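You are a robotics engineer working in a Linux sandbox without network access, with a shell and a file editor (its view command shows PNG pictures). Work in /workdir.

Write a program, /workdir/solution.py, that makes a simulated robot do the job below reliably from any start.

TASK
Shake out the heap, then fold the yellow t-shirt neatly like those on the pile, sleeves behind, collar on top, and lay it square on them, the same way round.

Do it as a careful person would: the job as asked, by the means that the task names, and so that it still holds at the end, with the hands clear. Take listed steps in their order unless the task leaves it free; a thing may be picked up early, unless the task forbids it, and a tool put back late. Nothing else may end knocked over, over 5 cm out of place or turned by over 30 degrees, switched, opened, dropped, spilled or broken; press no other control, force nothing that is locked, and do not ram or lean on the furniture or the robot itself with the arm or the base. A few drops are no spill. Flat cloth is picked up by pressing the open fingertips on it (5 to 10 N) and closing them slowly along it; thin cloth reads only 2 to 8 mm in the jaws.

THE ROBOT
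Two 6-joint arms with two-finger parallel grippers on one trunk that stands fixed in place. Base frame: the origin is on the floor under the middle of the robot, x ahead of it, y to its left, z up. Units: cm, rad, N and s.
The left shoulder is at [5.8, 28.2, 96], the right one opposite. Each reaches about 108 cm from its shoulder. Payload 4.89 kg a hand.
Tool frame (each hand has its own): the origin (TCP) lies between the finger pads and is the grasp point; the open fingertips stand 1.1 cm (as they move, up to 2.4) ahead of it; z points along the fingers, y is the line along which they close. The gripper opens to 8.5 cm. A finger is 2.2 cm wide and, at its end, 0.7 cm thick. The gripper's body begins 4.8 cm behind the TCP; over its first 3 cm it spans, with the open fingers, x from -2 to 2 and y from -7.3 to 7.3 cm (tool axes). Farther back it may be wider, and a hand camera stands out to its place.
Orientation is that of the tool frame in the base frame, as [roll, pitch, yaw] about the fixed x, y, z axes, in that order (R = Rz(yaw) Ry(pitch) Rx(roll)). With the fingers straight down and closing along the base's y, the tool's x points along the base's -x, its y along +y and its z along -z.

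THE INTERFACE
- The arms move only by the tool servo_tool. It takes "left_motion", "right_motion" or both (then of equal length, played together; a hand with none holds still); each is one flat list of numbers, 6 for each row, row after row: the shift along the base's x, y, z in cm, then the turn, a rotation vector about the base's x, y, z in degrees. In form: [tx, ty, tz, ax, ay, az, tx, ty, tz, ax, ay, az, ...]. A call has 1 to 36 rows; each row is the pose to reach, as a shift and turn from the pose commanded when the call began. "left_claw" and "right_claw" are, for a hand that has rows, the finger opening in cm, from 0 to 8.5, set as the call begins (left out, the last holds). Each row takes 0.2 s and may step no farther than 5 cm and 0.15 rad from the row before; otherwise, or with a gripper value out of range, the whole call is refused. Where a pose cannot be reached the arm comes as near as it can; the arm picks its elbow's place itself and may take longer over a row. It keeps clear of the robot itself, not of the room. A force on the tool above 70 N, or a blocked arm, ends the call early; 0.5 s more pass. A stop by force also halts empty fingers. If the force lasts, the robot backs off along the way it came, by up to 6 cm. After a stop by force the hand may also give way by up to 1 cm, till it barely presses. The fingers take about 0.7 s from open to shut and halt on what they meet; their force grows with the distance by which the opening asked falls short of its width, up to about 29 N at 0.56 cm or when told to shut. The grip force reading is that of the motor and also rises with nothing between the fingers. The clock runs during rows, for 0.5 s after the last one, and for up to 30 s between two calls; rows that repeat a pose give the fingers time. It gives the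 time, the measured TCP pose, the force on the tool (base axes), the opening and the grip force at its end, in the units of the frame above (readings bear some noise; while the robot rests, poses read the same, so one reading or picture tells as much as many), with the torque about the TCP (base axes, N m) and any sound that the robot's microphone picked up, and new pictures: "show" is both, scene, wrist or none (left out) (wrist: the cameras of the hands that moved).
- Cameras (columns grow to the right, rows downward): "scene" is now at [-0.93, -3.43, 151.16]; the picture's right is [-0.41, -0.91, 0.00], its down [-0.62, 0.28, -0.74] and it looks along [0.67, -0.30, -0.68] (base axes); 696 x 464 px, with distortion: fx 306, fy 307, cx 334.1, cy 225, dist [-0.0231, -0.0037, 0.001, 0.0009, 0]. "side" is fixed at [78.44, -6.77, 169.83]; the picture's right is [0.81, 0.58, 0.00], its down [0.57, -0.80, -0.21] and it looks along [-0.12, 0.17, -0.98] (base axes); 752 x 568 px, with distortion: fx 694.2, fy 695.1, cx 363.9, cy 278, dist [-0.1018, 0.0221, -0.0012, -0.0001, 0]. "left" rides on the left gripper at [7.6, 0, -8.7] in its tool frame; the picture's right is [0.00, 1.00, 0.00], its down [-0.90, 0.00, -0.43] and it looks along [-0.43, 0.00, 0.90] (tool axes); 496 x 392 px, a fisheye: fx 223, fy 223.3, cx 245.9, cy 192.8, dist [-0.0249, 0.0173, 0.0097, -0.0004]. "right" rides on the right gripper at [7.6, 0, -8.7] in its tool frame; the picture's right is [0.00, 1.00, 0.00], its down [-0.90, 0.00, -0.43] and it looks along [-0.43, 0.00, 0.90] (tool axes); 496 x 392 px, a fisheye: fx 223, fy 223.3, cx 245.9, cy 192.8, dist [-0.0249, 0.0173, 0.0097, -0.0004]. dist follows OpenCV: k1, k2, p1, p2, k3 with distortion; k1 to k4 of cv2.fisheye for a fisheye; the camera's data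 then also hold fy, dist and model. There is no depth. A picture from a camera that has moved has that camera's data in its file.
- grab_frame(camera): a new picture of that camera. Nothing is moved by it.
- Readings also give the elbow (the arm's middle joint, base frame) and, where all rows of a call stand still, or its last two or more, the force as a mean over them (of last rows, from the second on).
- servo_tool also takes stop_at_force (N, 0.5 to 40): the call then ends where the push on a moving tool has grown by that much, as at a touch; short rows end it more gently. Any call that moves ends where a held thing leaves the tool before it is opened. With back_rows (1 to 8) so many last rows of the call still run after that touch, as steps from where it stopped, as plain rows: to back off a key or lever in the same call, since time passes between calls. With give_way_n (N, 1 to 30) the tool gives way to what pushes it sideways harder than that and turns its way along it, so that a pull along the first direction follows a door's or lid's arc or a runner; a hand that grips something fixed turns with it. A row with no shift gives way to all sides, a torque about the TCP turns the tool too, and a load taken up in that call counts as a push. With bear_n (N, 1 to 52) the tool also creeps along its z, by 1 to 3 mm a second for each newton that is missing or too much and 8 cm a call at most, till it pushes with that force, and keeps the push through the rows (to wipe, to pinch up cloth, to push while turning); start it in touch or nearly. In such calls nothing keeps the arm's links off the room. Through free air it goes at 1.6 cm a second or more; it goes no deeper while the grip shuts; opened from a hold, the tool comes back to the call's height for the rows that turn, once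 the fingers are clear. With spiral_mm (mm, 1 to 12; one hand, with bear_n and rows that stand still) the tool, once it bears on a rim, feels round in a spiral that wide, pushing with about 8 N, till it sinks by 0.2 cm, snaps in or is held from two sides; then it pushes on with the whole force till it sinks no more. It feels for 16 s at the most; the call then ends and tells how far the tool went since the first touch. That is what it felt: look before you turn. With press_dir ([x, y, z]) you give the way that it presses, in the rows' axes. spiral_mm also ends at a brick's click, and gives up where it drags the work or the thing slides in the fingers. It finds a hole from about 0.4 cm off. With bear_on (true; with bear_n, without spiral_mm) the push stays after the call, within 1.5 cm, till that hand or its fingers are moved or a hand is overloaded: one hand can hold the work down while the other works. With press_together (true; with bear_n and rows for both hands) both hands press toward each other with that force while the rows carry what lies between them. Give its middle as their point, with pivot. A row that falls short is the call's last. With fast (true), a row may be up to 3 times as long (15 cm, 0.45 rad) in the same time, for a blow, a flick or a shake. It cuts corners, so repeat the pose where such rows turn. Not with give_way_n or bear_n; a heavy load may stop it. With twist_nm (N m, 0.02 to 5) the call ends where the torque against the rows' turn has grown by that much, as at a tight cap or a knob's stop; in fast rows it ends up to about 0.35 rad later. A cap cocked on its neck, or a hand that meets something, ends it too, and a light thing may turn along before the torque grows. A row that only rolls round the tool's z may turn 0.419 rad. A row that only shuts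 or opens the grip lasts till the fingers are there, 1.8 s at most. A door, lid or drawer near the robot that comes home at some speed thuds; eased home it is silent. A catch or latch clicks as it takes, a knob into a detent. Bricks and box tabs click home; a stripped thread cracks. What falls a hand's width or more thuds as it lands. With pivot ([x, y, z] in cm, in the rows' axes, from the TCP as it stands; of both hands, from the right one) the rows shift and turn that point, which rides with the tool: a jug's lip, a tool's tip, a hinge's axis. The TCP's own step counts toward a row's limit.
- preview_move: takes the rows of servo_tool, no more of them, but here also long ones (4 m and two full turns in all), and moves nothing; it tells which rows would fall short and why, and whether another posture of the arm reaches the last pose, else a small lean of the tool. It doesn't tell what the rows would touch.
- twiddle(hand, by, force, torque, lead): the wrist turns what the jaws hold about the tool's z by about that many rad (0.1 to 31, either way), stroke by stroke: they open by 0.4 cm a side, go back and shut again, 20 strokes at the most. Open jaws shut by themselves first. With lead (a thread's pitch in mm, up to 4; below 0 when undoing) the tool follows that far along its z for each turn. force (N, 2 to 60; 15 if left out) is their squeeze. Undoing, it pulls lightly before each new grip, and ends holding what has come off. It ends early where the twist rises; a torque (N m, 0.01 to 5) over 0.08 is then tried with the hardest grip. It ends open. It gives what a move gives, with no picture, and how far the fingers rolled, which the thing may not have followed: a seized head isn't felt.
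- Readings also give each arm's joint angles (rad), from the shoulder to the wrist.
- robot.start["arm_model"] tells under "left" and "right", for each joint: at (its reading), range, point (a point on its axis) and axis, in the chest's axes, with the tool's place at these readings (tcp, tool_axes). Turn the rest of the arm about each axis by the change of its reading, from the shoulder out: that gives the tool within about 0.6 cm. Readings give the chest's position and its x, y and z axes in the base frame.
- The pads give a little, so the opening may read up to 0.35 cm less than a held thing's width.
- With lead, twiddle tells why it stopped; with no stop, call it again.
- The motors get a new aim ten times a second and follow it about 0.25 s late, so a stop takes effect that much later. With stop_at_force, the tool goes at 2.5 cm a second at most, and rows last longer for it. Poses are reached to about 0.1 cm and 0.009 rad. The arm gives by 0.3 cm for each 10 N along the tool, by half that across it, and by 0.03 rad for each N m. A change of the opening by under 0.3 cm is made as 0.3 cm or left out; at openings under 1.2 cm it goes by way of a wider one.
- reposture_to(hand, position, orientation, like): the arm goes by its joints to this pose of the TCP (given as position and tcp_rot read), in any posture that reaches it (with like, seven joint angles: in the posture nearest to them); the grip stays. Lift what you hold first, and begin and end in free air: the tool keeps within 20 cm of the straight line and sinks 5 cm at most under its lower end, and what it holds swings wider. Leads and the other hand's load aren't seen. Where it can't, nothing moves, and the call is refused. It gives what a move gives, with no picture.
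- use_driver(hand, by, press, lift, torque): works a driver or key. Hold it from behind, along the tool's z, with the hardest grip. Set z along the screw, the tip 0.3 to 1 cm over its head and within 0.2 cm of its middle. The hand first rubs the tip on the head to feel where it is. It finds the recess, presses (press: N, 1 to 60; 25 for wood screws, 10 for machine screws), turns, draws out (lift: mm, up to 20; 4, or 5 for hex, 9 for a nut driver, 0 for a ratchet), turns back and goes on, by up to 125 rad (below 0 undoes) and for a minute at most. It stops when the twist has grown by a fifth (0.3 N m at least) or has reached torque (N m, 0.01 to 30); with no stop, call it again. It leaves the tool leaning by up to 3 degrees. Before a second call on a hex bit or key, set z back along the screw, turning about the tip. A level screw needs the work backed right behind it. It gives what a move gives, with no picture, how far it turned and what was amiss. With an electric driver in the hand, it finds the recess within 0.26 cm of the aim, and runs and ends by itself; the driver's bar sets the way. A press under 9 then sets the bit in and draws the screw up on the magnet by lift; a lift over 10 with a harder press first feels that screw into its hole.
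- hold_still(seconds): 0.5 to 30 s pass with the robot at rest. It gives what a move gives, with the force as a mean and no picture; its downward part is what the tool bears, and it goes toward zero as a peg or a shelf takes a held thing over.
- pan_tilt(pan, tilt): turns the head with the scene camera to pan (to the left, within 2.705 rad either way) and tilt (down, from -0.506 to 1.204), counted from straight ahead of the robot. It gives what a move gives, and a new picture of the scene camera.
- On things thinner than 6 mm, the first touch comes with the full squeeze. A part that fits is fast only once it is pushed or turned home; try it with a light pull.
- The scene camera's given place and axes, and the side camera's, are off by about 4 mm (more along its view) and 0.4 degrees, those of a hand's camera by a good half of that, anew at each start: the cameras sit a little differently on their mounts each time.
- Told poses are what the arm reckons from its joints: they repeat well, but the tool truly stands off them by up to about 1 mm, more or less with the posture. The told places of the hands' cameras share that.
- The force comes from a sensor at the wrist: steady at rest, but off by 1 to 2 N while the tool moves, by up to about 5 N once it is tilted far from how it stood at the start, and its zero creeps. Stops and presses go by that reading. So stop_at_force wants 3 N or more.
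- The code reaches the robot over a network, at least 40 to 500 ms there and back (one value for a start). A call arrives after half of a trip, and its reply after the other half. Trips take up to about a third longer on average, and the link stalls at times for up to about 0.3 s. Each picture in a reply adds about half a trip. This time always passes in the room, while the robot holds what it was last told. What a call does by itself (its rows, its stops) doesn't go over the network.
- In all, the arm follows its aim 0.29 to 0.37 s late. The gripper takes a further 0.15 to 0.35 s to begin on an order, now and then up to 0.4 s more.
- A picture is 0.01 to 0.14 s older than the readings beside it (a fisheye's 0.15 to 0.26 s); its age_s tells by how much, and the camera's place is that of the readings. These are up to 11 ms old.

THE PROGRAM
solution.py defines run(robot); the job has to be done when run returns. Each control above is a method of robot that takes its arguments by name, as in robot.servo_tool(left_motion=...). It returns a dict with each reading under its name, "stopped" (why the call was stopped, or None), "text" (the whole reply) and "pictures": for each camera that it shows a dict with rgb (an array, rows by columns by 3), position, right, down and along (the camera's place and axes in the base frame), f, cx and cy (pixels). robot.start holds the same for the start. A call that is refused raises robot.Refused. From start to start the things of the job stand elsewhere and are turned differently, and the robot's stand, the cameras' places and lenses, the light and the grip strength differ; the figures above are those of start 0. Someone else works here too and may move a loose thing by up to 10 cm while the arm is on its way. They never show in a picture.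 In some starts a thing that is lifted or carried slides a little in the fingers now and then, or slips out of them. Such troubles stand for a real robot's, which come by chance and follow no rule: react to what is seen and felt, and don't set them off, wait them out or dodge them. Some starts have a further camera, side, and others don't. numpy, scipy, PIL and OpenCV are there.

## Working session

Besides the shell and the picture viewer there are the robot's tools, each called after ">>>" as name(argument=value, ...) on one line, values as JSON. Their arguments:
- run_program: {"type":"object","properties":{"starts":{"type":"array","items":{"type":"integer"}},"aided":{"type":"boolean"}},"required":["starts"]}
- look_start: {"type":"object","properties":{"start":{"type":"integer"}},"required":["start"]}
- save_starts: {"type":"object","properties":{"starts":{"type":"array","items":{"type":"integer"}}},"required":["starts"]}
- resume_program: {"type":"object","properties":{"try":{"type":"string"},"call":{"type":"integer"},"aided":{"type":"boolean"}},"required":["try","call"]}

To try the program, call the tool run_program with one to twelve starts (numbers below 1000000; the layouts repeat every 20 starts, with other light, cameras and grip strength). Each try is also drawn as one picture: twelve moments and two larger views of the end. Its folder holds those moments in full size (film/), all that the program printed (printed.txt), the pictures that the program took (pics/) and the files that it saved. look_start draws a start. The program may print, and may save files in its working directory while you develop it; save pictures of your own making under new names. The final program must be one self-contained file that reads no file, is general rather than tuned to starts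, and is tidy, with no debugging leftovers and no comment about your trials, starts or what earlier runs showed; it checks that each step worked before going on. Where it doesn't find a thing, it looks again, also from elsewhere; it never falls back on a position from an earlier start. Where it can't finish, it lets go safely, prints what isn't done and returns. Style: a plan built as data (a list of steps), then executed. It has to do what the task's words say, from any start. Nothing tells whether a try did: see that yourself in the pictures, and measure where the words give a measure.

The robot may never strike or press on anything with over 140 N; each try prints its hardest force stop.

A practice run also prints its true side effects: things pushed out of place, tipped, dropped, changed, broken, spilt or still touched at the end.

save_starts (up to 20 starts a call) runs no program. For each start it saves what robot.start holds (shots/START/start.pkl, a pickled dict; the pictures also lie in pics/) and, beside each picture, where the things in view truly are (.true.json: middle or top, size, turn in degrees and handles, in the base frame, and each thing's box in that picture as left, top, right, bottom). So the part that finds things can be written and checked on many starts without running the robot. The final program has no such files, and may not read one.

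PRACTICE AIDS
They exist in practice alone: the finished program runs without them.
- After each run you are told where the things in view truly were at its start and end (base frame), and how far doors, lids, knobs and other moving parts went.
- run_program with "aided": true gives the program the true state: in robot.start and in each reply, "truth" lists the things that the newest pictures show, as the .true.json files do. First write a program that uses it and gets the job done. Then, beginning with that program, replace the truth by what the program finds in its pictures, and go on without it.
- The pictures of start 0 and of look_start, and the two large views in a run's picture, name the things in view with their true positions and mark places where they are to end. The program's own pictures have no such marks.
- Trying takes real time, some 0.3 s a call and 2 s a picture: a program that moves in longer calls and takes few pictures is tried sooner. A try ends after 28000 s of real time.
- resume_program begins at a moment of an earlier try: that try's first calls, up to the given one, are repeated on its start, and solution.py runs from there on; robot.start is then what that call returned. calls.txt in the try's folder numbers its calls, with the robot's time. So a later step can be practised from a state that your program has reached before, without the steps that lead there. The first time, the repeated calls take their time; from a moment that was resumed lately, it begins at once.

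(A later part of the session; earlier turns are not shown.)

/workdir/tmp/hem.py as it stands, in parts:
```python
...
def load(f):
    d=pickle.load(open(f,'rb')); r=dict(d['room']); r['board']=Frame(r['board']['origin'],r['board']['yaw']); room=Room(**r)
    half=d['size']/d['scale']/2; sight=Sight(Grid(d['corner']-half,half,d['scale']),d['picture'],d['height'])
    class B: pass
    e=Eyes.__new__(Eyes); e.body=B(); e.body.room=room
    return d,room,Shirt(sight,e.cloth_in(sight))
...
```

View /workdir/tmp/o.png

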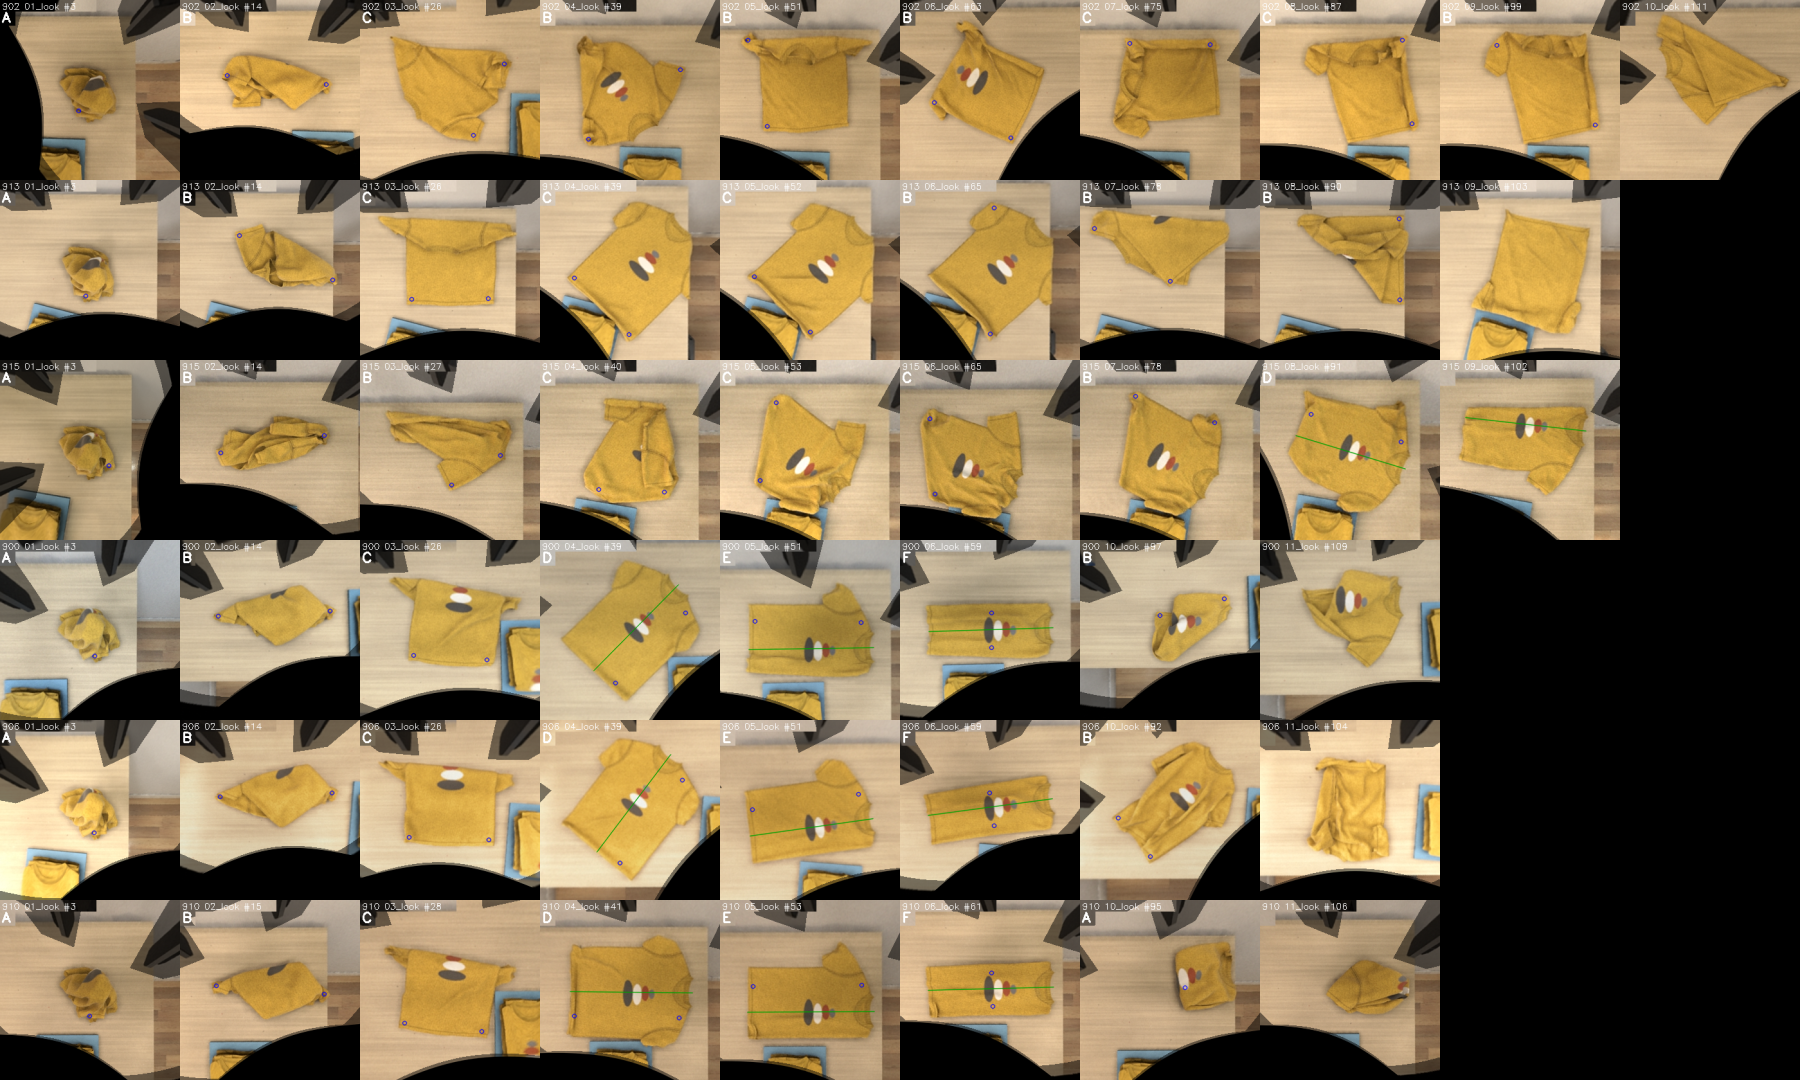

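View /workdir/tmp/p.png

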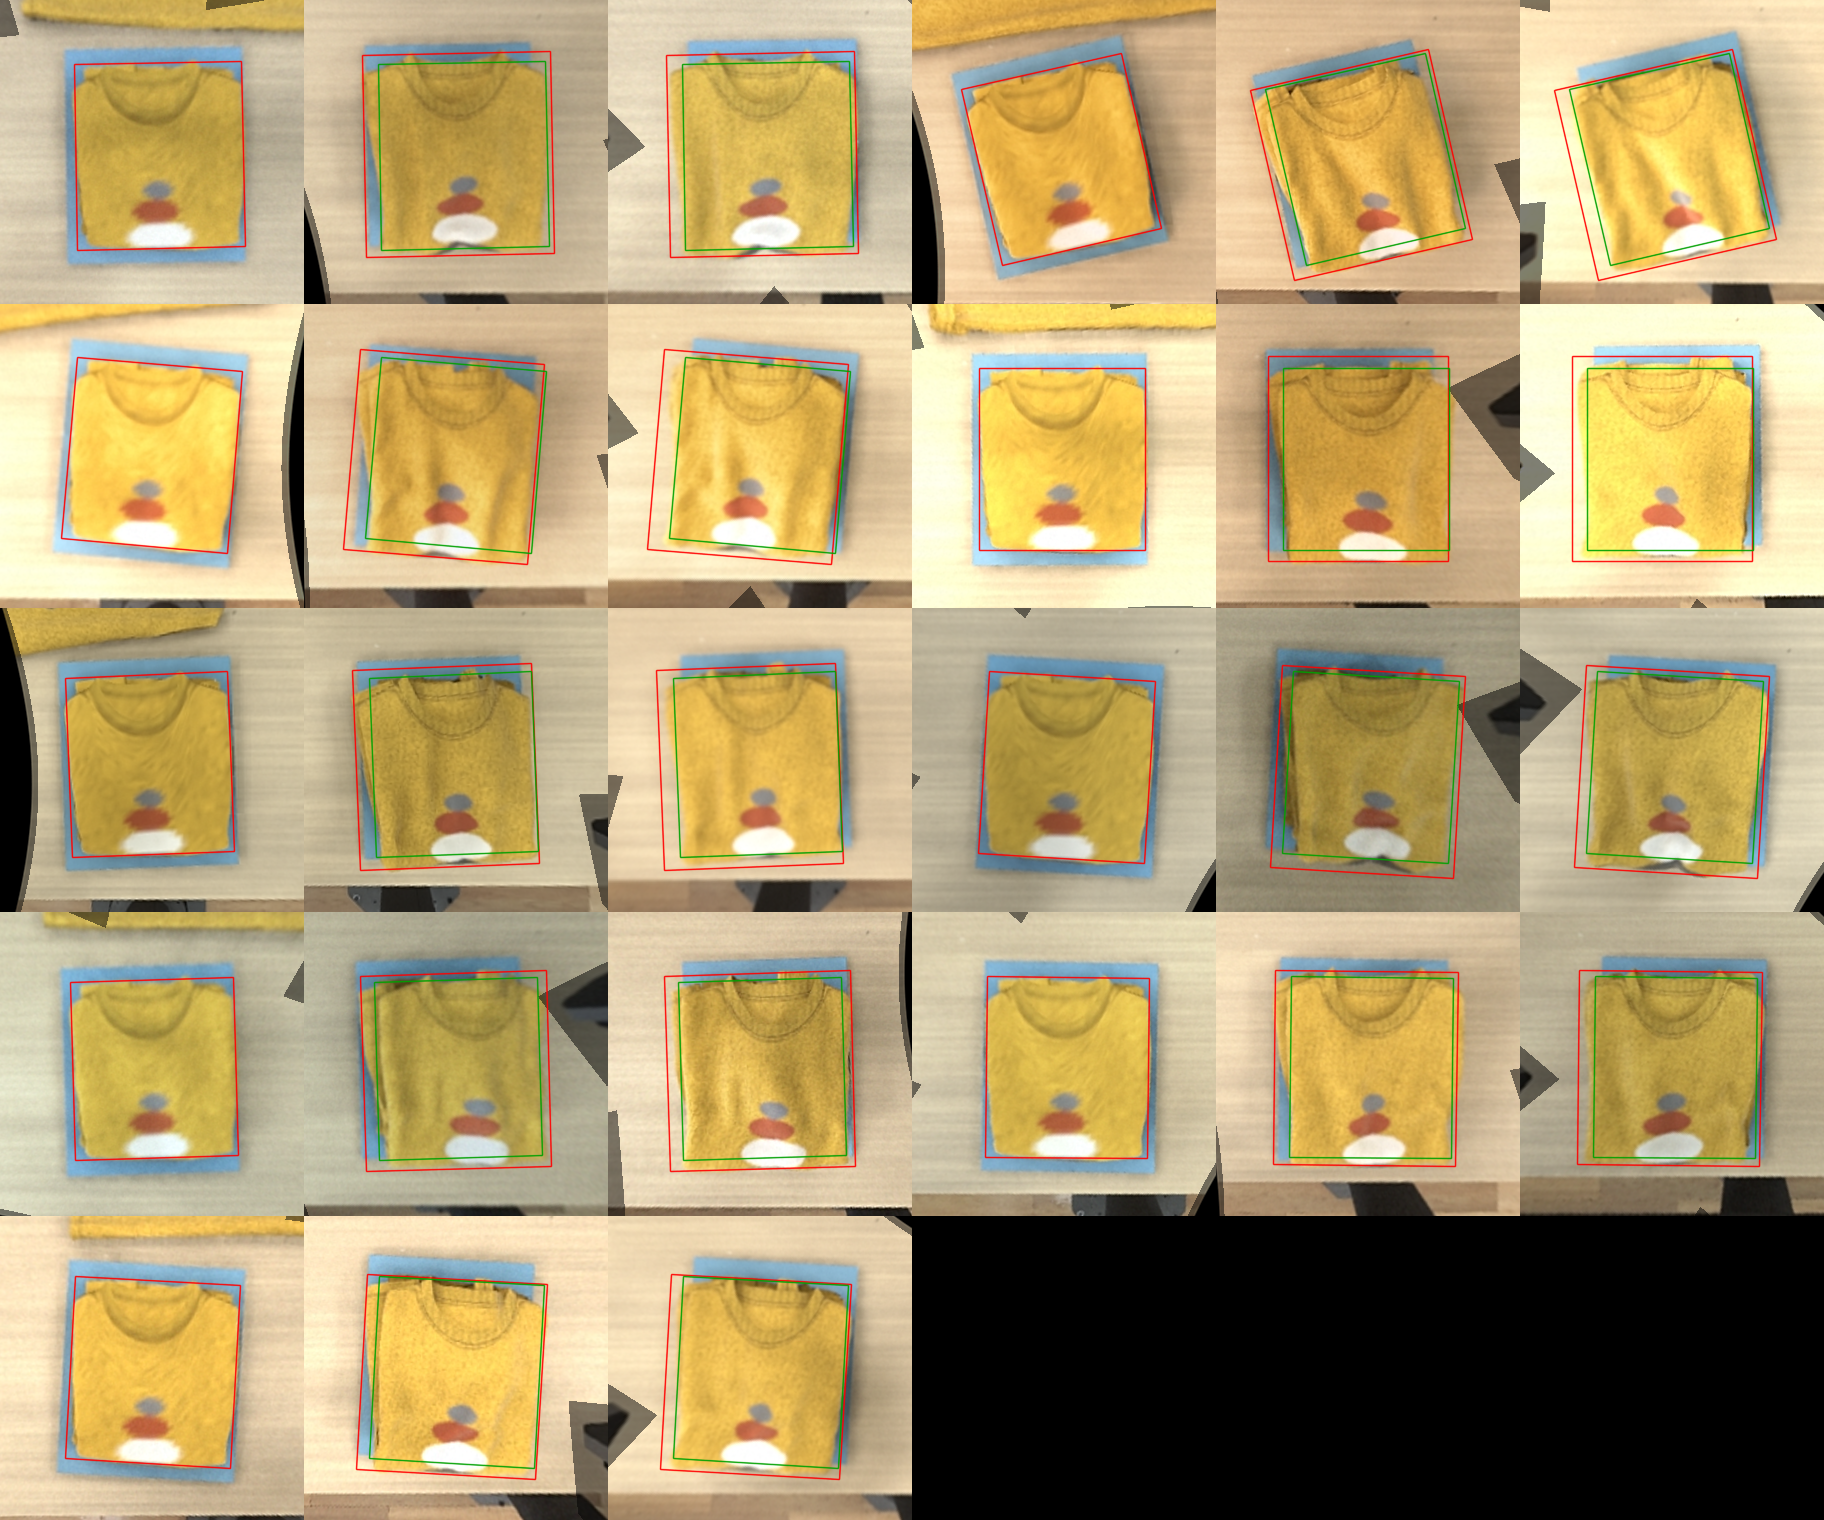

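```bash
cd /workdir && cat tmp/fin.py; for k in 900 903 906 910 912 914 916 917 918; do echo "== $k"; grep -B2 -A22 '^STEP F' runs/018_start$k/log.txt | grep -v '^      own' | cut -c1-290 | grep -E 'LOOK|STEP|PILE|^#' | awk 'NR<=3 || /servo (2[0-9]|3[0-9]|1[0-9]) /'; done
```

```text
# final truth relative to the pile's top shirt
import sys,glob,numpy as np,json,pickle
for f in sorted(sum([glob.glob(f'/workdir/runs/{p}_*/log.txt') for p in sys.argv[1:]],[])):
    L=open(f).read().split('\n'); k=int(f.split('start')[1].split('/')[0])
    T0=pickle.load(open(f'/workdir/shots/{k%20}/start.pkl','rb'))
    tj=json.load(open(glob.glob(f'/workdir/shots/{k%20}/**/*scene*.true.json',recursive=True)[0])); tj=tj if isinstance(tj,list) else tj.get('things',tj)
    P=max([t for t in tj if t['name'].startswith('folded')],key=lambda t:t.get('middle',t.get('centre'))[2])
    c=np.array(P.get('middle',P.get('centre'))[:2]); a=np.radians([v for kk,v in P.items() if 'turn' in kk or 'yaw' in kk][0]); R=np.array([[np.cos(a),np.sin(a)],[-np.sin(a),np.cos(a)]])
    for l in L:
        if l.startswith('TRUE'):
            T=eval(l[5:]); q=lambda p:((np.array(p)[...,:2]-c)@R.T).round(1)
            C=q(T['corners']); e=np.linalg.norm(np.diff(np.array(T['corners'])[:3,:2],axis=0),axis=1).round(1)
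            print(f.split('/')[3],'size',sorted(e.tolist()),'corners',C.tolist(),'neck',q(T['neck']).tolist(),'hem',q(T['own_corners'])[:2].tolist(),'top',T['top_z'])
== 900
PILE -0.6 bounds [[-9.5, -12.1], [11.4, 11.1]] bulk [[-9.2, -11.3], [11.0, 10.4]] mark [ 0.3 -7.3] board [48.8 13.8] 1.2 [23.4 28.5] top 78.5 73.7
STEP F pts [[83.2, 6.7], [69.7, 6.8]] marks [[-6.7, -0.0], [6.7, 0.0]] pinch {'left': [83.0, 7.0, 77.0, -0.0, -10.0, 0.0], 'right': [69.0, 7.0, 77.0, -0.0, 20.0, -0.0]} centre [40. 13.] angle 91 span 13.5 drag 0.0
#61 servo 19 {'left_claw': 5.0, 'show': 'wrist'} c0.9 w2182 t199.8  |l [83.5, 6.7, 85.6] (0, -9, 0) F[-0.4, -0.1, 0.4] w5.05 |r [69.2, 6.8, 85.6] (0, 20, 0) F[-0.5, 0.5, -0.1] w5.02
#71 servo 32 {} c0.1 w2680 t225.5  |l [67.2, 19.9, 89.6] (91, 0, -9) F[0.5, -0.4, -0.5] w0.69 |r [67.5, 6.5, 89.6] (91, 0, 20) F[-0.5, 0.7, 0.4] w0.69
#73 servo 16 {} c0.0 w2781 t230.8  |l [40.2, 19.4, 83.2] (91, 0, -9) F[1.0, 0.3, 0.2] w0.69 |r [40.4, 5.9, 83.2] (91, 0, 19) F[0.7, 0.4, 1.0] w0.69
#76 servo 23 {'left_claw': 8.5, 'show': 'wrist'} c0.0 w2839 t239.1  |l [55.8, 13.1, 106.1] (-67, 0, 0) F[-0.5, 0.0, -0.2] w8.48 |r [57.8, -46.5, 108.0] (-4, 0, 0) F[-0.1, 0.8, 0.3] w8.51
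#77 servo 19 {'left_claw': 8.5, 'show': 'wrist'} c0.0 w2847 t243.8  |l [48.6, 71.9, 108.0] (35, 0, 0) F[0.0, -0.2, 0.0] w8.48 |r [50.0, 9.9, 106.0] (132, 0, 0) F[-0.3, 0.6, -0.1] w8.51
== 903
PILE -0.6 bounds [[-10.7, -12.1], [9.7, 10.4]] bulk [[-10.1, -11.2], [9.4, 10.0]] mark [-1.  -7.5] board [47.2 11.8] 13.0 [23.4 28.4] top 79.3 73.7
STEP F pts [[81.8, 11.8], [68.6, 10.1]] marks [[-6.6, -0.0], [6.6, 0.0]] pinch {'left': [82.0, 12.0, 77.0, 7.0, -15.0, -2.0], 'right': [68.0, 10.0, 77.0, 7.0, 15.0, 2.0]} centre [38. 10.] angle 103 span 13.3 drag 0.0
#61 servo 16 {'left_claw': 5.0, 'show': 'wrist'} c1.1 w2062 t200.4  |l [82.2, 11.8, 85.5] (7, -15, -1) F[-0.7, -1.2, 1.4] w5.04 |r [68.3, 10.1, 85.6] (7, 15, 1) F[0.3, 0.9, 0.6] w5.04
#71 servo 32 {} c0.0 w2512 t224.2  |l [63.3, 22.8, 89.5] (103, 2, -14) F[-0.8, 0.8, -1.1] w0.67 |r [66.2, 9.9, 89.6] (103, -3, 14) F[-0.7, 0.5, -1.2] w0.71
#73 servo 16 {} c0.0 w2618 t229.8  |l [37.0, 16.7, 84.0] (102, 3, -14) F[-0.3, 0.8, -0.1] w0.67 |r [40.0, 3.8, 84.0] (102, -3, 14) F[0.2, 0.6, 0.0] w0.71
#76 servo 25 {'left_claw': 8.5, 'show': 'wrist'} c0.0 w2683 t238.9  |l [51.6, 13.4, 106.7] (-68, 0, 0) F[-0.5, 0.3, 0.1] w8.53 |r [57.7, -46.6, 108.0] (-4, 0, 0) F[-0.2, 1.1, 0.2] w8.53
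#77 servo 15 {'left_claw': 8.5, 'show': 'wrist'} c0.0 w2690 t243.1  |l [48.6, 71.9, 108.1] (34, 0, 0) F[0.0, -0.4, 0.5] w8.53 |r [52.5, 13.5, 106.7] (88, 0, 0) F[-0.2, 0.4, 0.4] w8.53
== 906
PILE -0.6 bounds [[-10.4, -11.3], [10.4, 11.4]] bulk [[-9.9, -10.7], [10.1, 11.0]] mark [-0.6 -6.7] board [51.5  4.9] -4.9 [23.2 28. ] top 78.5 73.7
STEP F pts [[86.7, 11.6], [73.7, 9.7]] marks [[-6.5, -0.0], [6.5, 0.0]] pinch {'left': [87.0, 12.0, 77.0, 8.0, -10.0, -1.0], 'right': [73.0, 10.0, 77.0, 8.0, 20.0, 3.0]} centre [44.  6.] angle 85 span 13.1 drag 0.0
#61 servo 18 {'left_claw': 5.0, 'show': 'wrist'} c0.9 w2286 t202.5  |l [87.0, 11.6, 85.6] (8, -7, -2) F[0.4, -0.9, 0.1] w5.06 |r [73.2, 9.6, 85.6] (8, 19, 3) F[0.5, -0.5, 0.1] w4.99
#71 servo 28 {} c0.1 w2754 t228.4  |l [71.0, 9.7, 89.6] (85, -1, -10) F[0.2, 0.5, -0.9] w0.67 |r [69.9, -3.2, 89.6] (84, 2, 19) F[0.5, 0.2, -0.7] w0.7
#73 servo 16 {} c0.0 w2860 t233.8  |l [44.2, 12.1, 83.3] (85, 0, -9) F[1.6, -0.6, 1.1] w0.67 |r [43.1, -0.9, 83.2] (85, 1, 19) F[1.7, -0.4, 0.0] w0.7
#76 servo 23 {'left_claw': 8.5, 'show': 'wrist'} c0.0 w2913 t242.3  |l [59.1, 4.3, 106.0] (-73, 0, 0) F[0.0, -0.7, -0.1] w8.51 |r [57.8, -46.6, 108.0] (-5, 0, 0) F[0.0, 0.5, -0.1] w8.51
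#77 servo 18 {'left_claw': 8.5, 'show': 'wrist'} c0.0 w2921 t247.2  |l [48.5, 71.8, 108.0] (35, 0, 0) F[0.1, -0.3, -0.2] w8.51 |r [53.1, 1.8, 106.0] (125, 0, 0) F[0.0, 0.4, -0.4] w8.51
== 910
PILE -0.6 bounds [[-10.6, -11.8], [10.2, 11.0]] bulk [[-10.0, -11.3], [9.9, 10.4]] mark [-0.6 -7.2] board [49.  23.3] 0.0 [23.2 28.5] top 78.8 73.8
STEP F pts [[83.4, 17.3], [70.4, 16.9]] marks [[-6.5, -0.0], [6.5, 0.0]] pinch {'left': [84.0, 17.0, 77.0, 2.0, -10.0, -0.0], 'right': [70.0, 17.0, 77.0, 2.0, 20.0, 1.0]} centre [41. 24.] angle 90 span 13.0 drag 0.0
#63 servo 17 {'left_claw': 5.0, 'show': 'wrist'} c1.0 w2249 t206.3  |l [83.6, 17.3, 85.6] (1, -10, 0) F[0.2, -0.6, -0.8] w5.0 |r [69.9, 16.9, 85.7] (1, 20, 0) F[0.1, 0.3, 0.9] w5.04
#73 servo 31 {} c0.0 w2746 t233.5  |l [67.6, 30.0, 89.6] (90, 0, -10) F[-0.3, -0.7, -0.7] w0.68 |r [67.6, 17.0, 89.6] (90, 0, 19) F[0.2, -0.6, -0.3] w0.72
#75 servo 16 {} c0.0 w2860 t239.1  |l [40.6, 30.0, 83.4] (90, 0, -9) F[0.5, -0.9, 0.0] w0.68 |r [40.7, 17.0, 83.5] (90, 0, 20) F[0.9, 0.0, 0.5] w0.72
#78 servo 21 {'left_claw': 8.5, 'show': 'wrist'} c0.0 w2925 t247.9  |l [59.6, 31.7, 106.3] (-55, 0, 0) F[-0.2, -0.6, -0.8] w8.52 |r [57.8, -46.6, 108.0] (-4, 0, 0) F[0.2, 0.3, 0.3] w8.48
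#79 servo 20 {'left_claw': 8.5, 'show': 'wrist'} c0.0 w2933 t253.0  |l [48.6, 71.8, 108.0] (34, 0, 0) F[-0.3, -0.6, -0.7] w8.52 |r [49.5, 19.8, 106.3] (138, 0, 0) F[0.6, 0.3, -0.1] w8.48
== 912
PILE -0.6 bounds [[-10.4, -11.8], [9.8, 10.7]] bulk [[-9.9, -11.1], [9.4, 10.0]] mark [-0.9 -7.3] board [51.1 -3. ] 2.3 [23.6 28.7] top 79.1 73.7
STEP F pts [[83.7, 10.8], [70.8, 8.9]] marks [[-6.5, -0.0], [6.5, 0.0]] pinch {'left': [84.0, 11.0, 77.0, 9.0, -15.0, -2.0], 'right': [70.0, 9.0, 77.0, 9.0, 15.0, 2.0]} centre [42. -3.] angle 92 span 13.0 drag 0.0
#61 servo 17 {'left_claw': 5.0, 'show': 'wrist'} c1.1 w2141 t210.8  |l [84.1, 10.9, 85.6] (8, -11, -3) F[0.5, 0.6, 0.7] w5.04 |r [70.4, 8.8, 85.6] (8, 14, 2) F[0.8, 0.1, -0.2] w5.04
#71 servo 28 {} c0.2 w2729 t242.9  |l [69.2, 4.6, 89.6] (92, 0, -20) F[0.5, -0.2, 1.1] w0.76 |r [69.7, -8.4, 89.6] (92, 0, 14) F[0.4, -0.8, -0.1] w0.76
#73 servo 16 {} c0.0 w2852 t248.8  |l [42.1, 3.5, 83.9] (92, 0, -19) F[0.6, -0.3, 1.2] w0.76 |r [42.7, -9.5, 83.9] (92, 0, 15) F[0.7, -0.9, 0.7] w0.76
#76 servo 26 {'left_claw': 8.5, 'show': 'wrist'} c0.0 w2921 t259.1  |l [55.8, -2.3, 106.7] (-79, 0, 0) F[-0.2, 0.7, 0.3] w8.53 |r [57.8, -46.5, 108.0] (-4, 0, 0) F[-0.1, 0.5, 0.0] w8.53
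#77 servo 17 {'left_claw': 8.5, 'show': 'wrist'} c0.0 w2929 t263.8  |l [48.6, 71.9, 108.0] (34, 0, 0) F[0.3, 0.1, 0.7] w8.53 |r [57.2, -2.4, 106.6] (75, 0, 0) F[0.6, -0.2, -0.7] w8.53
== 914
PILE -0.6 bounds [[-9.9, -12.3], [10.9, 10.5]] bulk [[-9.3, -11.9], [10.5, 10.0]] mark [-0.1 -7.8] board [47.1 19.9] -3.4 [23.7 28.6] top 78.7 73.7
STEP F pts [[88.2, 10.6], [75.5, 10.7]] marks [[-6.4, -0.0], [6.4, 0.0]] pinch {'left': [88.0, 11.0, 77.0, -0.0, -5.0, 0.0], 'right': [75.0, 11.0, 77.0, -0.0, 25.0, -0.0]} centre [38. 20.] angle 87 span 12.7 drag 0.0
#99 servo 19 {'left_claw': 5.0, 'show': 'wrist'} c1.6 w3511 t334.2  |l [88.3, 10.6, 85.6] (0, -2, 0) F[-0.2, 0.5, 0.3] w5.04 |r [74.9, 10.6, 85.6] (0, 24, 0) F[-0.8, 0.5, 2.0] w5.04
#109 servo 32 {} c0.2 w3815 t361.8  |l [65.5, 24.7, 89.6] (86, 0, -4) F[-0.3, 1.0, 0.1] w0.69 |r [64.8, 12.0, 89.6] (86, 1, 29) F[0.6, -0.3, 1.0] w0.64
#111 servo 16 {} c0.0 w3901 t367.4  |l [38.6, 26.3, 83.5] (86, 0, -4) F[0.6, 0.6, 0.8] w0.69 |r [37.9, 13.6, 83.5] (86, 1, 29) F[1.8, -0.7, 1.8] w0.64
#114 servo 21 {'left_claw': 8.5, 'show': 'wrist'} c0.0 w3943 t376.0  |l [57.6, 27.0, 106.2] (-60, 0, 0) F[-0.4, 0.5, 0.1] w8.48 |r [57.8, -46.5, 108.0] (-4, 0, 0) F[-0.5, 0.5, -0.2] w8.53
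#115 servo 14 {'left_claw': 8.5, 'show': 'wrist'} c0.0 w3948 t379.8  |l [48.6, 71.8, 108.0] (34, 0, 0) F[-0.4, -0.1, -0.4] w8.48 |r [55.3, 13.0, 106.2] (47, 0, 0) F[0.4, -0.3, 0.1] w8.53
== 916
PILE -0.6 bounds [[-9.9, -11.7], [10.5, 10.5]] bulk [[-9.4, -11.1], [10.2, 10.0]] mark [-0.3 -7.2] board [49.4 24.9] 1.7 [23.6 28.4] top 78.8 73.8
STEP F pts [[85.6, 14.4], [72.5, 14.8]] marks [[-6.6, -0.0], [6.6, 0.0]] pinch {'left': [86.0, 14.0, 77.0, -1.0, -10.0, 0.0], 'right': [72.0, 15.0, 77.0, -1.0, 20.0, -1.0]} centre [41. 24.] angle 92 span 13.1 drag 0.0
#87 servo 17 {'left_claw': 5.0, 'show': 'wrist'} c0.8 w3184 t294.4  |l [85.9, 14.5, 85.7] (-1, -10, 0) F[-0.2, 0.4, 0.5] w5.01 |r [71.9, 14.8, 85.7] (-1, 19, 0) F[-0.2, -0.6, -1.0] w5.04
#97 servo 32 {} c0.1 w3607 t321.6  |l [67.6, 31.5, 89.5] (91, 0, -10) F[-0.3, 0.3, -0.2] w0.63 |r [67.9, 18.4, 89.6] (91, 0, 19) F[1.5, -0.1, -1.8] w0.69
#99 servo 16 {} c0.0 w3672 t327.2  |l [40.6, 30.9, 83.5] (91, 0, -9) F[0.3, -0.2, 0.6] w0.69 |r [40.9, 17.8, 83.5] (91, 0, 20) F[1.9, -0.4, -0.6] w0.69
#102 servo 21 {'left_claw': 8.5, 'show': 'wrist'} c0.0 w3707 t335.1  |l [59.5, 33.0, 106.3] (-54, 0, 0) F[-0.5, 0.3, 0.2] w8.52 |r [57.7, -46.6, 108.0] (-4, 0, 0) F[0.7, -0.3, 0.0] w8.52
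#103 servo 17 {'left_claw': 8.5, 'show': 'wrist'} c0.0 w3712 t339.8  |l [48.6, 71.8, 108.0] (35, 0, 0) F[-0.7, 0.1, 0.1] w8.52 |r [55.2, 27.1, 106.3] (93, 3, 4) F[0.2, -0.6, -0.8] w8.52
== 917
PILE -0.6 bounds [[-9.7, -11.8], [10.6, 10.9]] bulk [[-9.2, -11.0], [10.3, 10.2]] mark [-0.2 -7.2] board [39.8 12. ] -0.6 [23.4 28.4] top 78.7 73.7
STEP F pts [[86.2, 7.9], [73.2, 6.0]] marks [[-6.6, -0.0], [6.6, 0.0]] pinch {'left': [86.0, 8.0, 77.0, 8.0, 0.0, 0.0], 'right': [72.0, 6.0, 77.0, 8.0, 30.0, 4.0]} centre [31. 12.] angle 89 span 13.2 drag 0.0
#88 servo 19 {'left_claw': 5.0, 'show': 'wrist'} c0.8 w3112 t288.2  |l [86.2, 7.9, 85.6] (8, 0, 0) F[0.4, -0.3, 0.9] w5.04 |r [72.4, 5.9, 85.6] (8, 29, 4) F[-1.3, 0.8, 1.3] w4.99
#98 servo 32 {} c0.0 w3501 t314.9  |l [58.5, 17.9, 89.5] (89, 0, 0) F[-0.2, -0.1, -0.3] w0.68 |r [58.4, 4.8, 89.5] (89, 0, 29) F[-0.8, -1.7, 0.2] w0.68
#100 servo 16 {} c0.0 w3598 t320.4  |l [31.5, 18.3, 83.4] (89, 0, 0) F[0.0, 0.0, 1.1] w0.68 |r [31.3, 5.1, 83.4] (89, 0, 30) F[-0.2, -2.3, 0.6] w0.73
#103 servo 22 {'left_claw': 8.5, 'show': 'wrist'} c0.0 w3651 t328.6  |l [46.3, 11.5, 106.2] (-72, 0, 0) F[-0.3, -0.3, -0.4] w8.53 |r [57.9, -46.6, 108.1] (-4, 0, 0) F[-0.1, 0.1, -0.3] w8.53
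#104 servo 20 {'left_claw': 8.5, 'show': 'wrist'} c0.0 w3656 t333.6  |l [48.6, 71.9, 108.0] (34, 0, 0) F[-0.1, -0.6, 0.3] w8.53 |r [40.4, 7.9, 106.2] (137, 0, 0) F[0.3, -0.5, -0.3] w8.53
== 918
PILE -0.6 bounds [[-10.2, -12.0], [10.5, 10.9]] bulk [[-9.6, -11.0], [10.2, 10.3]] mark [-0.3 -7.3] board [46.6 35.8] -3.3 [23.5 28.7] top 78.7 73.7
STEP F pts [[81.4, 21.7], [68.4, 21.6]] marks [[-6.5, -0.0], [6.5, 0.0]] pinch {'left': [82.0, 22.0, 77.0, 0.0, -10.0, -0.0], 'right': [68.0, 22.0, 77.0, 0.0, 20.0, 0.0]} centre [38. 36.] angle 87 span 13.0 drag 0.0
#87 servo 18 {'left_claw': 5.0, 'show': 'wrist'} c0.8 w2956 t267.8  |l [81.8, 21.7, 85.6] (0, -9, 0) F[0.6, 0.2, -0.9] w4.99 |r [67.8, 21.7, 85.6] (0, 20, 0) F[-0.4, -0.3, 0.6] w5.04
#97 servo 36 {} c0.0 w3383 t294.6  |l [65.4, 41.0, 89.6] (86, 0, -10) F[-0.2, 0.8, -0.9] w0.76 |r [64.6, 28.2, 89.5] (86, 1, 20) F[-1.5, 1.4, 1.3] w0.76
#99 servo 16 {} c0.0 w3491 t299.9  |l [38.4, 42.6, 83.5] (86, 0, -9) F[0.6, 0.9, -0.2] w0.76 |r [37.6, 29.6, 83.4] (86, 1, 20) F[-0.8, 1.4, 1.1] w0.76
#102 servo 25 {'left_claw': 8.5, 'show': 'wrist'} c0.0 w3541 t309.3  |l [53.9, 36.3, 106.3] (-87, 0, 0) F[-0.2, -0.1, -0.3] w8.52 |r [57.8, -46.6, 108.0] (-4, 0, 0) F[-0.1, 0.2, -0.2] w8.52
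#103 servo 21 {'left_claw': 8.5, 'show': 'wrist'} c0.0 w3548 t314.3  |l [48.6, 71.8, 108.0] (35, 0, 0) F[-0.4, 0.0, -0.7] w8.52 |r [45.8, 30.8, 106.2] (145, 0, 0) F[0.0, -0.2, -0.2] w8.52
```

```bash
cd /workdir && cat > tmp/pre.py <<'E'
import sys,glob,numpy as np,re
for f in sorted(sum([glob.glob(f'/workdir/runs/{p}_*/log.txt') for p in sys.argv[1:]],[])):
    L=open(f).read().split('\n')
    for i,l in enumerate(L):
        if l.startswith('STEP F'):
            pts=np.array(eval(l.split('pts ')[1].split(' marks')[0])); c=pts.mean(0); ax=(pts[1]-pts[0])/np.linalg.norm(pts[1]-pts[0]); ay=np.array([-ax[1],ax[0]])
            look=[m for m in L[:i] if m.startswith('LOOK')][-1]
            own=[m for m in L[:i] if m.startswith('      own')]
            own=[m for m in L[:L.index(look)] if m.startswith('      own')][-1]
            O=np.array(eval(own.split('own ')[1].split(' neck')[0]))[:,:2]; N=np.array(eval(own.split('neck ')[1].split(' open')[0]))[:2]
            q=lambda p:(np.stack([(p-c)@ax,(p-c)@ay],-1)).round(1).tolist()
            print(f.split('/')[3],'own',q(O),'neck',q(N),look.split('skirt')[1][5:], look.split('size')[1][:5])
E
python3 tmp/pre.py 018 017; cat tmp/splay.py | head -40
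```

```text
017_start801 own [[-2.9, -24.8], [3.5, -22.3], [-6.0, 12.5], [0.6, 11.1]] neck [0.2, 22.9]  [[9.0, 9.1], 0.6] [[9.5, 9.5], 0.5]  48.6
017_start804 own [[-2.3, -24.8], [3.3, -24.1], [-2.8, 11.4], [-10.0, 12.1]] neck [0.0, 22.4]  [[10.0, 8.5], 0.3] [[9.2, 9.0], 0.9]  49.0
017_start805 own [[-1.2, -24.0], [3.0, -23.9], [2.8, 10.5], [-2.8, 12.0]] neck [-0.3, 22.6] [[9.3, 9.3], 0.3] [[8.7, 8.2], 0.2]  48.5
017_start808 own [[-2.1, -25.0], [4.1, -24.3], [-4.4, 10.1], [-9.1, 11.4]] neck [-0.1, 22.2]  [[9.8, 9.2], 0.3] [[8.9, 9.1], 0.5]  49.7
017_start809 own [[-1.4, -25.5], [2.9, -25.9], [1.8, 9.8], [-3.5, 12.0]] neck [-0.1, 21.7]  [[10.7, 9.3], 0.3] [[8.3, 8.5], 0.5]  50.0
017_start811 own [[-2.1, -24.7], [2.9, -24.3], [-4.9, 10.3], [-1.0, 12.0]] neck [-0.6, 22.4]  [[9.6, 8.4], 0.5] [[9.0, 8.5], 0.2]  49.1
018_start900 own [[-3.9, -24.2], [4.9, -21.4], [-2.9, 13.4], [-1.0, 11.7]] neck [-1.4, 22.9]  [[8.9, 11.8], 0.6] [[10.2, 9.7], 0.3]  48.6
018_start903 own [[-4.6, -25.4], [3.6, -24.3], [-4.4, 12.2], [-1.8, 11.4]] neck [-0.9, 22.0]  [[9.7, 10.7], 0.4] [[10.6, 9.2], 0.3]  48.9
018_start906 own [[-3.4, -24.5], [4.0, -24.6], [-2.2, 11.3], [-0.5, 12.5]] neck [-0.8, 22.1]  [[10.7, 11.0], 0.3] [[8.4, 9.7], 0.3]  48.9
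018_start910 own [[-2.7, -25.0], [4.8, -24.7], [-3.9, 11.7], [0.6, 11.7]] neck [-0.5, 21.9]  [[10.2, 10.3], 0.4] [[9.1, 9.9], 0.3]  49.2
018_start912 own [[-2.9, -24.5], [3.6, -24.8], [-4.2, 11.9], [1.2, 12.3]] neck [-0.5, 22.4]  [[10.5, 10.0], 0.3] [[9.0, 10.1], 0.2]  48.7
018_start914 own [[-4.5, -25.0], [3.2, -23.2], [-2.0, 11.8], [5.1, 12.3]] neck [-0.0, 22.9]  [[8.9, 10.1], 0.2] [[10.7, 9.4], 0.5]  49.0
018_start916 own [[-5.6, -24.7], [4.1, -24.6], [-2.3, 11.2], [-3.8, 11.7]] neck [0.2, 22.7]  [[10.3, 9.3], 0.2] [[10.3, 10.0], 0.3]  48.4
018_start917 own [[-4.3, -25.5], [3.4, -24.6], [-0.1, 11.5], [6.2, 12.2]] neck [-0.6, 22.5]  [[9.2, 10.6], 0.4] [[11.0, 9.1], 0.4]  49.6
018_start918 own [[-3.1, -24.5], [4.6, -25.0], [-4.3, 12.1], [-0.0, 12.5]] neck [0.1, 22.5]  [[11.0, 9.7], 0.3] [[8.7, 10.3], 0.3]  49.2
# per F move: lateral places of hem corners and sleeve tips before, hanging and after; widths
import sys,glob,re,numpy as np
for f in sorted(sum([glob.glob(f'/workdir/runs/{p}_*/log.txt') for p in sys.argv[1:]],[])):
    L=open(f).read().split('\n')
    for i,l in enumerate(L):
        if not l.startswith('STEP F'): continue
        look=next(x for x in L[i::-1] if x.startswith('LOOK')); pts=np.array(eval(l.split('pts ')[1].split(' marks')[0])); marks=eval(l.split('marks ')[1].split(' pinch')[0])
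        u=(pts[1]-pts[0])/np.linalg.norm(pts[1]-pts[0]); c=pts[0]-marks[0][0]*u
        ang=np.radians(float(l.split('angle ')[1].split()[0])); u2=-np.array([np.cos(ang),np.sin(ang)])
        own=[];W=[];H=None;c2=None
        for x in L[i+1:]:
            if x.startswith(('STEP','LIES','RECOVER')): last=x; break
            m=re.findall(r'\|([lr]) \[(.*?)\] \((.*?)\) F\[(.*?)\] w([\d.]+)',x)
            if len(m)==2 and float(m[0][4])<2: c2=np.mean([eval(q[1])[:2] for q in m],0); w=[float(q[4]) for q in m]
            if x.startswith('      own'):
                P=np.array(eval(x.split('own ')[1].split(' neck')[0])+[eval(x.split('neck ')[1].split(' open')[0])])
                own.append(((P[:,:2]-c)@u if c2 is None else (P[:,:2]-c2)@u2).round(1).tolist())
        print(f.split('/')[3][:3],f.split('start')[1][:3],'edges+-',look.split('skirt')[1][6:],'marks',[m[0] for m in marks],'w',w); print('      ',*own,sep=' '); print('      ',last[:100])
```

```bash
cd /workdir && grep -E '^(LOOK|STEP)' runs/018_start913/log.txt | cut -c1-260; grep -E '^(LOOK|STEP)' runs/018_start902/log.txt | cut -c1-230;  grep -E '^(LOOK|STEP)' runs/018_start915/log.txt | cut -c1-230; python3 - <<'E'
import cv2,numpy as np
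fs=['913/04','913/05','913/06','913/09','902/03','902/05','902/07','902/08','915/04','915/05','915/06','915/08']
ims=[cv2.resize(cv2.imread(f'runs/018_start{f}_look.png'),(450,450)) for f in fs]
cv2.imwrite('tmp/o.png',np.vstack([np.hstack(ims[i:i+4]) for i in range(0,12,4)]))
E
cat layouts.json | python3 -c "
import json,sys
for k,v in json.load(sys.stdin).items(): print(k,v)"
```

```text
LOOK 01_look area 300 print None yaw None size 0.0 skirt inf
STEP A pts [[63.0, 48.1]] marks [[0.0, 0.0]] pinch {'left': [63.0, 48.0, 77.0, -9.0, 0.0, -0.0]} centre [68. 24.] angle -10 span 0.0 drag None
LOOK 02_look area 567 print None yaw None size 0.0 skirt inf
STEP B pts [[85.9, 56.9], [68.5, 20.5]] marks [[-25, 34], [25, 34]] pinch {'left': [86.0, 57.0, 77.0, 62.0, 0.0, 0.0], 'right': [68.0, 21.0, 77.0, 42.0, 0.0, 0.0]} centre [94. 46.] angle 82 span 50.0 drag None
LOOK 03_look area 1221 print None yaw None size 0.0 skirt 0.32
STEP C pts [[67.5, 30.6], [67.2, 60.5]] marks [[15.8, 1.7], [-15.8, 1.7]] pinch {'right': [68.0, 30.0, 77.0, 91.0, -0.0, 15.0], 'left': [67.0, 60.0, 77.0, 91.0, -0.0, 0.0]} centre [56. 54.] angle 45 span 31.6 drag None
LOOK 04_look area 1501 print [71.99675623 36.95969623] yaw -42.53236843845675 size 0.0 skirt 0.58
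STEP C pts [[44.6, 43.0], [66.6, 64.2]] marks [[15.8, 1.7], [-15.8, 1.7]] pinch {'right': [44.0, 43.0, 77.0, 44.0, 7.0, 7.0], 'left': [67.0, 64.0, 77.0, 44.0, 0.0, 0.0]} centre [56. 54.] angle 45 span 31.6 drag None
LOOK 05_look area 1477 print [71.19458042 38.33522573] yaw -43.982874016310134 size 0.0 skirt 0.66
STEP C pts [[46.0, 43.7], [67.6, 65.3]] marks [[15.8, 1.7], [-15.8, 1.7]] pinch {'right': [46.0, 43.0, 77.0, 45.0, 7.0, 7.0], 'left': [68.0, 65.0, 77.0, 45.0, 0.0, 0.0]} centre [56. 54.] angle 45 span 31.6 drag None
LOOK 06_look area 1468 print [69.50975933 38.34606753] yaw -45.68020917616805 size 0.0 skirt 0.70
STEP B pts [[92.8, 41.7], [43.6, 43.1]] marks [[-22, 34], [22, 34]] pinch {'left': [92.0, 42.0, 77.0, -147.0, 13.0, 8.0], 'right': [44.0, 43.0, 77.0, -41.0, -19.0, 16.0]} centre [94. 42.] angle 82 span 44.0 drag None
LOOK 07_look area 908 print None yaw None size 0.0 skirt 1.41
STEP B pts [[93.5, 70.6], [73.0, 41.2]] marks [[-22, 34], [22, 34]] pinch {'left': [93.0, 71.0, 77.0, -53.0, 6.0, -8.0], 'right': [72.0, 40.0, 77.0, 46.0, 31.0, 32.0]} centre [94. 42.] angle 82 span 44.0 drag None
LOOK 08_look area 827 print None yaw None size 0.0 skirt inf
STEP B pts [[97.3, 22.2], [65.7, 21.9]] marks [[-22, 34], [22, 34]] pinch {'left': [97.0, 23.0, 77.0, -40.0, 15.0, -13.0], 'right': [66.0, 22.0, 77.0, 44.0, 0.0, 0.0]} centre [94. 42.] angle 82 span 44.0 drag None
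LOOK 09_look area 1413 print None yaw None size 0.0 skirt 0.48
LOOK 01_look area 313 print [76.15189933 -3.38251963] yaw None size 0.0 skirt inf
STEP A pts [[65.9, 2.7]] marks [[0.0, 0.0]] pinch {'left': [66.0, 3.0, 77.0, -29.0, 0.0, -0.0]} centre [72. 12.] angle 0 span 0.0 drag None
LOOK 02_look area 574 print None yaw None size 0.0 skirt inf
STEP B pts [[77.1, 49.2], [73.5, 10.5]] marks [[-25, 34], [25, 34]] pinch {'left': [77.0, 49.0, 77.0, -83.0, 0.0, -0.0], 'right': [73.0, 11.0, 77.0, 100.0, -0.0, 0.0]} centre [72. 48.] angle 82 span 50.0 drag None
LOOK 03_look area 1199 print None yaw None size 0.0 skirt 0.77
STEP C pts [[66.9, 26.4], [39.1, 38.5]] marks [[-15.8, 1.7], [15.8, 1.7]] pinch {'left': [67.0, 26.0, 77.0, -114.0, -0.0, -0.0], 'right': [39.0, 38.0, 77.0, 66.0, 4.0, 9.0]} centre [74. 34.] angle 8 span 31.6 drag None
LOOK 04_look area 1231 print [78.99187723 25.28632612] yaw -141.118140967826 size 0.0 skirt 1.17
STEP B pts [[58.2, 35.9], [85.3, 0.3]] marks [[-22, 34], [22, 34]] pinch {'left': [58.0, 36.0, 77.0, -43.0, 0.0, -0.0], 'right': [85.0, 0.0, 77.0, 124.0, -0.0, 0.0]} centre [96.  8.] angle 90 span 44.0 drag None
LOOK 05_look area 1289 print None yaw None size 0.0 skirt 0.43
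STEP B pts [[98.3, 31.6], [64.8, 24.2]] marks [[-22, 34], [22, 34]] pinch {'left': [98.0, 31.0, 77.0, 29.0, 22.0, 12.0], 'right': [65.0, 24.0, 77.0, -45.0, 0.0, -0.0]} centre [84. 38.] angle 60 span 44.0 drag None
LOOK 06_look area 1160 print [75.22237679 50.06855046] yaw 61.03263253339712 size 0.0 skirt 1.18
STEP B pts [[65.8, 65.1], [52.0, 35.3]] marks [[-22, 34], [22, 34]] pinch {'left': [66.0, 65.0, 77.0, -85.0, 0.0, -0.0], 'right': [52.0, 35.0, 77.0, 22.0, 0.0, 0.0]} centre [96.  8.] angle 90 span 44.0 drag None
LOOK 07_look area 1235 print None yaw None size 0.0 skirt 0.53
STEP C pts [[97.1, 23.2], [96.5, -8.1]] marks [[15.8, 1.7], [-15.8, 1.7]] pinch {'left': [97.0, 23.0, 77.0, 44.0, 14.0, 14.0], 'right': [96.0, -8.0, 77.0, 44.0, 14.0, 14.0]} centre [80.  2.] angle 8 span 31.6 drag None
LOOK 08_look area 1243 print None yaw None size 0.0 skirt 0.71
STEP C pts [[96.2, 2.5], [63.5, -1.2]] marks [[15.8, 1.7], [-15.8, 1.7]] pinch {'left': [96.0, 2.0, 77.0, 6.0, 25.0, 3.0], 'right': [63.0, -1.0, 77.0, 6.0, 5.0, 1.0]} centre [80.  2.] angle 8 span 31.6 drag None
LOOK 09_look area 1377 print None yaw None size 0.0 skirt 1.06
STEP B pts [[94.2, 35.8], [63.1, -2.5]] marks [[-22, 34], [22, 34]] pinch {'left': [94.0, 36.0, 77.0, 49.0, 0.0, 0.0], 'right': [63.0, -2.0, 77.0, 52.0, 0.0, 0.0]} centre [84. 38.] angle 60 span 44.0 drag None
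LOOK 10_look area 997 print None yaw None size 0.0 skirt 1.14
LOOK 01_look area 306 print None yaw None size 0.0 skirt inf
STEP A pts [[67.4, -6.0]] marks [[0.0, 0.0]] pinch {'left': [67.0, -6.0, 77.0, 55.0, 0.0, 0.0]} centre [81. -1.] angle 10 span 0.0 drag None
LOOK 02_look area 563 print None yaw None size 0.0 skirt inf
STEP B pts [[74.8, 39.3], [81.5, -1.1]] marks [[-25, 34], [25, 34]] pinch {'left': [75.0, 39.0, 77.0, 78.0, 0.0, 0.0], 'right': [81.0, -1.0, 77.0, 84.0, 0.0, 0.0]} centre [93. 15.] angle 82 span 50.0 drag None
LOOK 03_look area 808 print None yaw None size 0.0 skirt inf
STEP B pts [[69.9, 13.3], [81.4, -5.9]] marks [[-22, 34], [22, 34]] pinch {'left': [70.0, 13.0, 77.0, -20.0, 0.0, -0.0], 'right': [81.0, -6.0, 77.0, 57.0, 0.0, 0.0]} centre [93. 11.] angle 82 span 44.0 drag None
LOOK 04_look area 1119 print None yaw None size 0.0 skirt 0.98
STEP C pts [[59.8, -1.3], [61.0, 24.2]] marks [[15.8, 1.7], [-15.8, 1.7]] pinch {'right': [60.0, -1.0, 77.0, 87.0, 0.0, 0.0], 'left': [61.0, 24.0, 77.0, 87.0, 0.0, 0.0]} centre [79. 33.] angle -8 span 31.6 drag None
LOOK 05_look area 1280 print [70.98843897 19.35382008] yaw -126.75810253693028 size 0.0 skirt 0.93
STEP C pts [[64.5, 35.5], [94.7, 29.4]] marks [[15.8, 1.7], [-15.8, 1.7]] pinch {'right': [64.0, 35.0, 77.0, 33.0, 13.0, 8.0], 'left': [94.0, 30.0, 77.0, 153.0, 22.0, -11.0]} centre [75. 39.] angle 8 span 31.6 drag None
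LOOK 06_look area 1275 print [71.57832694 26.30816119] yaw -107.31128244527834 size 0.0 skirt 0.89
STEP C pts [[61.3, 38.8], [90.7, 40.8]] marks [[15.8, 1.7], [-15.8, 1.7]] pinch {'right': [61.0, 39.0, 77.0, 4.0, 30.0, 2.0], 'left': [91.0, 41.0, 77.0, -153.0, 4.0, 2.0]} centre [79. 33.] angle -8 span 31.6 drag None
LOOK 07_look area 1289 print [73.02548336 20.52977063] yaw -118.24520609766319 size 0.0 skirt 0.90
STEP B pts [[97.3, 31.1], [87.2, 0.3]] marks [[-22, 34], [22, 34]] pinch {'left': [97.0, 31.0, 77.0, 34.0, 12.0, 8.0], 'right': [87.0, 0.0, 77.0, -50.0, 6.0, -8.0]} centre [93. 11.] angle 82 span 44.0 drag None
LOOK 08_look area 1494 print [74.9228391  11.93770271] yaw -109.06032615497608 size 44.7 skirt 1.14 [[12.2, 21.2], 4.9] [[15.7, 23.4], 3.8]
STEP D pts [[88.8, 28.5], [78.1, -6.7]] marks [[-9.6, 3.2], [-9.7, 40.0]] pinch {'left': [89.0, 29.0, 77.0, -107.0, -0.0, -0.0], 'right': [78.0, -7.0, 77.0, 73.0, 0.0, 0.0]} centre [89. 13.] angle 90 span 36.8 drag None
LOOK 09_look area 1182 print [83.69804313 10.71172825] yaw -89.3545254179049 size 47.4 skirt 1.84 [[15.6, 24.4], 6.6] [[3.8, 9.3], 0.4]
0 {'px': 49.0, 'py': 13.5, 'yaw': 1.0, 'xb': 108.0, 'ye': -25.0}
1 {'px': 48.8, 'py': 10.8, 'yaw': 3.0, 'xb': 108.8, 'ye': -24.7}
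2 {'px': 40.9, 'py': 12.5, 'yaw': -2.0, 'xb': 103.4, 'ye': -20.0}
3 {'px': 47.4, 'py': 12.4, 'yaw': 13.0, 'xb': 109.4, 'ye': -25.1}
4 {'px': 41.7, 'py': -0.4, 'yaw': -2.0, 'xb': 102.7, 'ye': -31.9}
5 {'px': 43.4, 'py': 18.5, 'yaw': -8.0, 'xb': 101.4, 'ye': -20.0}
6 {'px': 52.0, 'py': 5.3, 'yaw': -5.0, 'xb': 113.0, 'ye': -24.7}
7 {'px': 46.3, 'py': -0.4, 'yaw': 2.0, 'xb': 108.8, 'ye': -30.4}
8 {'px': 44.6, 'py': 20.8, 'yaw': -7.0, 'xb': 108.6, 'ye': -10.2}
9 {'px': 45.6, 'py': 20.6, 'yaw': 9.0, 'xb': 102.6, 'ye': -19.9}
10 {'px': 49.4, 'py': 23.9, 'yaw': 0.0, 'xb': 108.4, 'ye': -9.100000000000001}
11 {'px': 46.8, 'py': 1.9, 'yaw': 1.0, 'xb': 108.8, 'ye': -29.1}
12 {'px': 51.3, 'py': -2.6, 'yaw': 2.0, 'xb': 113.8, 'ye': -40.1}
13 {'px': 43.1, 'py': 60.7, 'yaw': -14.0, 'xb': 102.6, 'ye': 19.700000000000003}
14 {'px': 46.8, 'py': 19.9, 'yaw': -3.0, 'xb': 101.8, 'ye': -18.6}
15 {'px': 42.1, 'py': 23.6, 'yaw': -10.0, 'xb': 101.6, 'ye': -14.899999999999999}
16 {'px': 49.2, 'py': 25.0, 'yaw': 2.0, 'xb': 110.2, 'ye': -14.0}
17 {'px': 39.9, 'py': 11.8, 'yaw': -1.0, 'xb': 102.4, 'ye': -20.2}
18 {'px': 46.9, 'py': 35.9, 'yaw': -3.0, 'xb': 107.4, 'ye': -5.600000000000001}
19 {'px': 41.8, 'py': 8.1, 'yaw': -15.0, 'xb': 102.3, 'ye': -29.9}
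```

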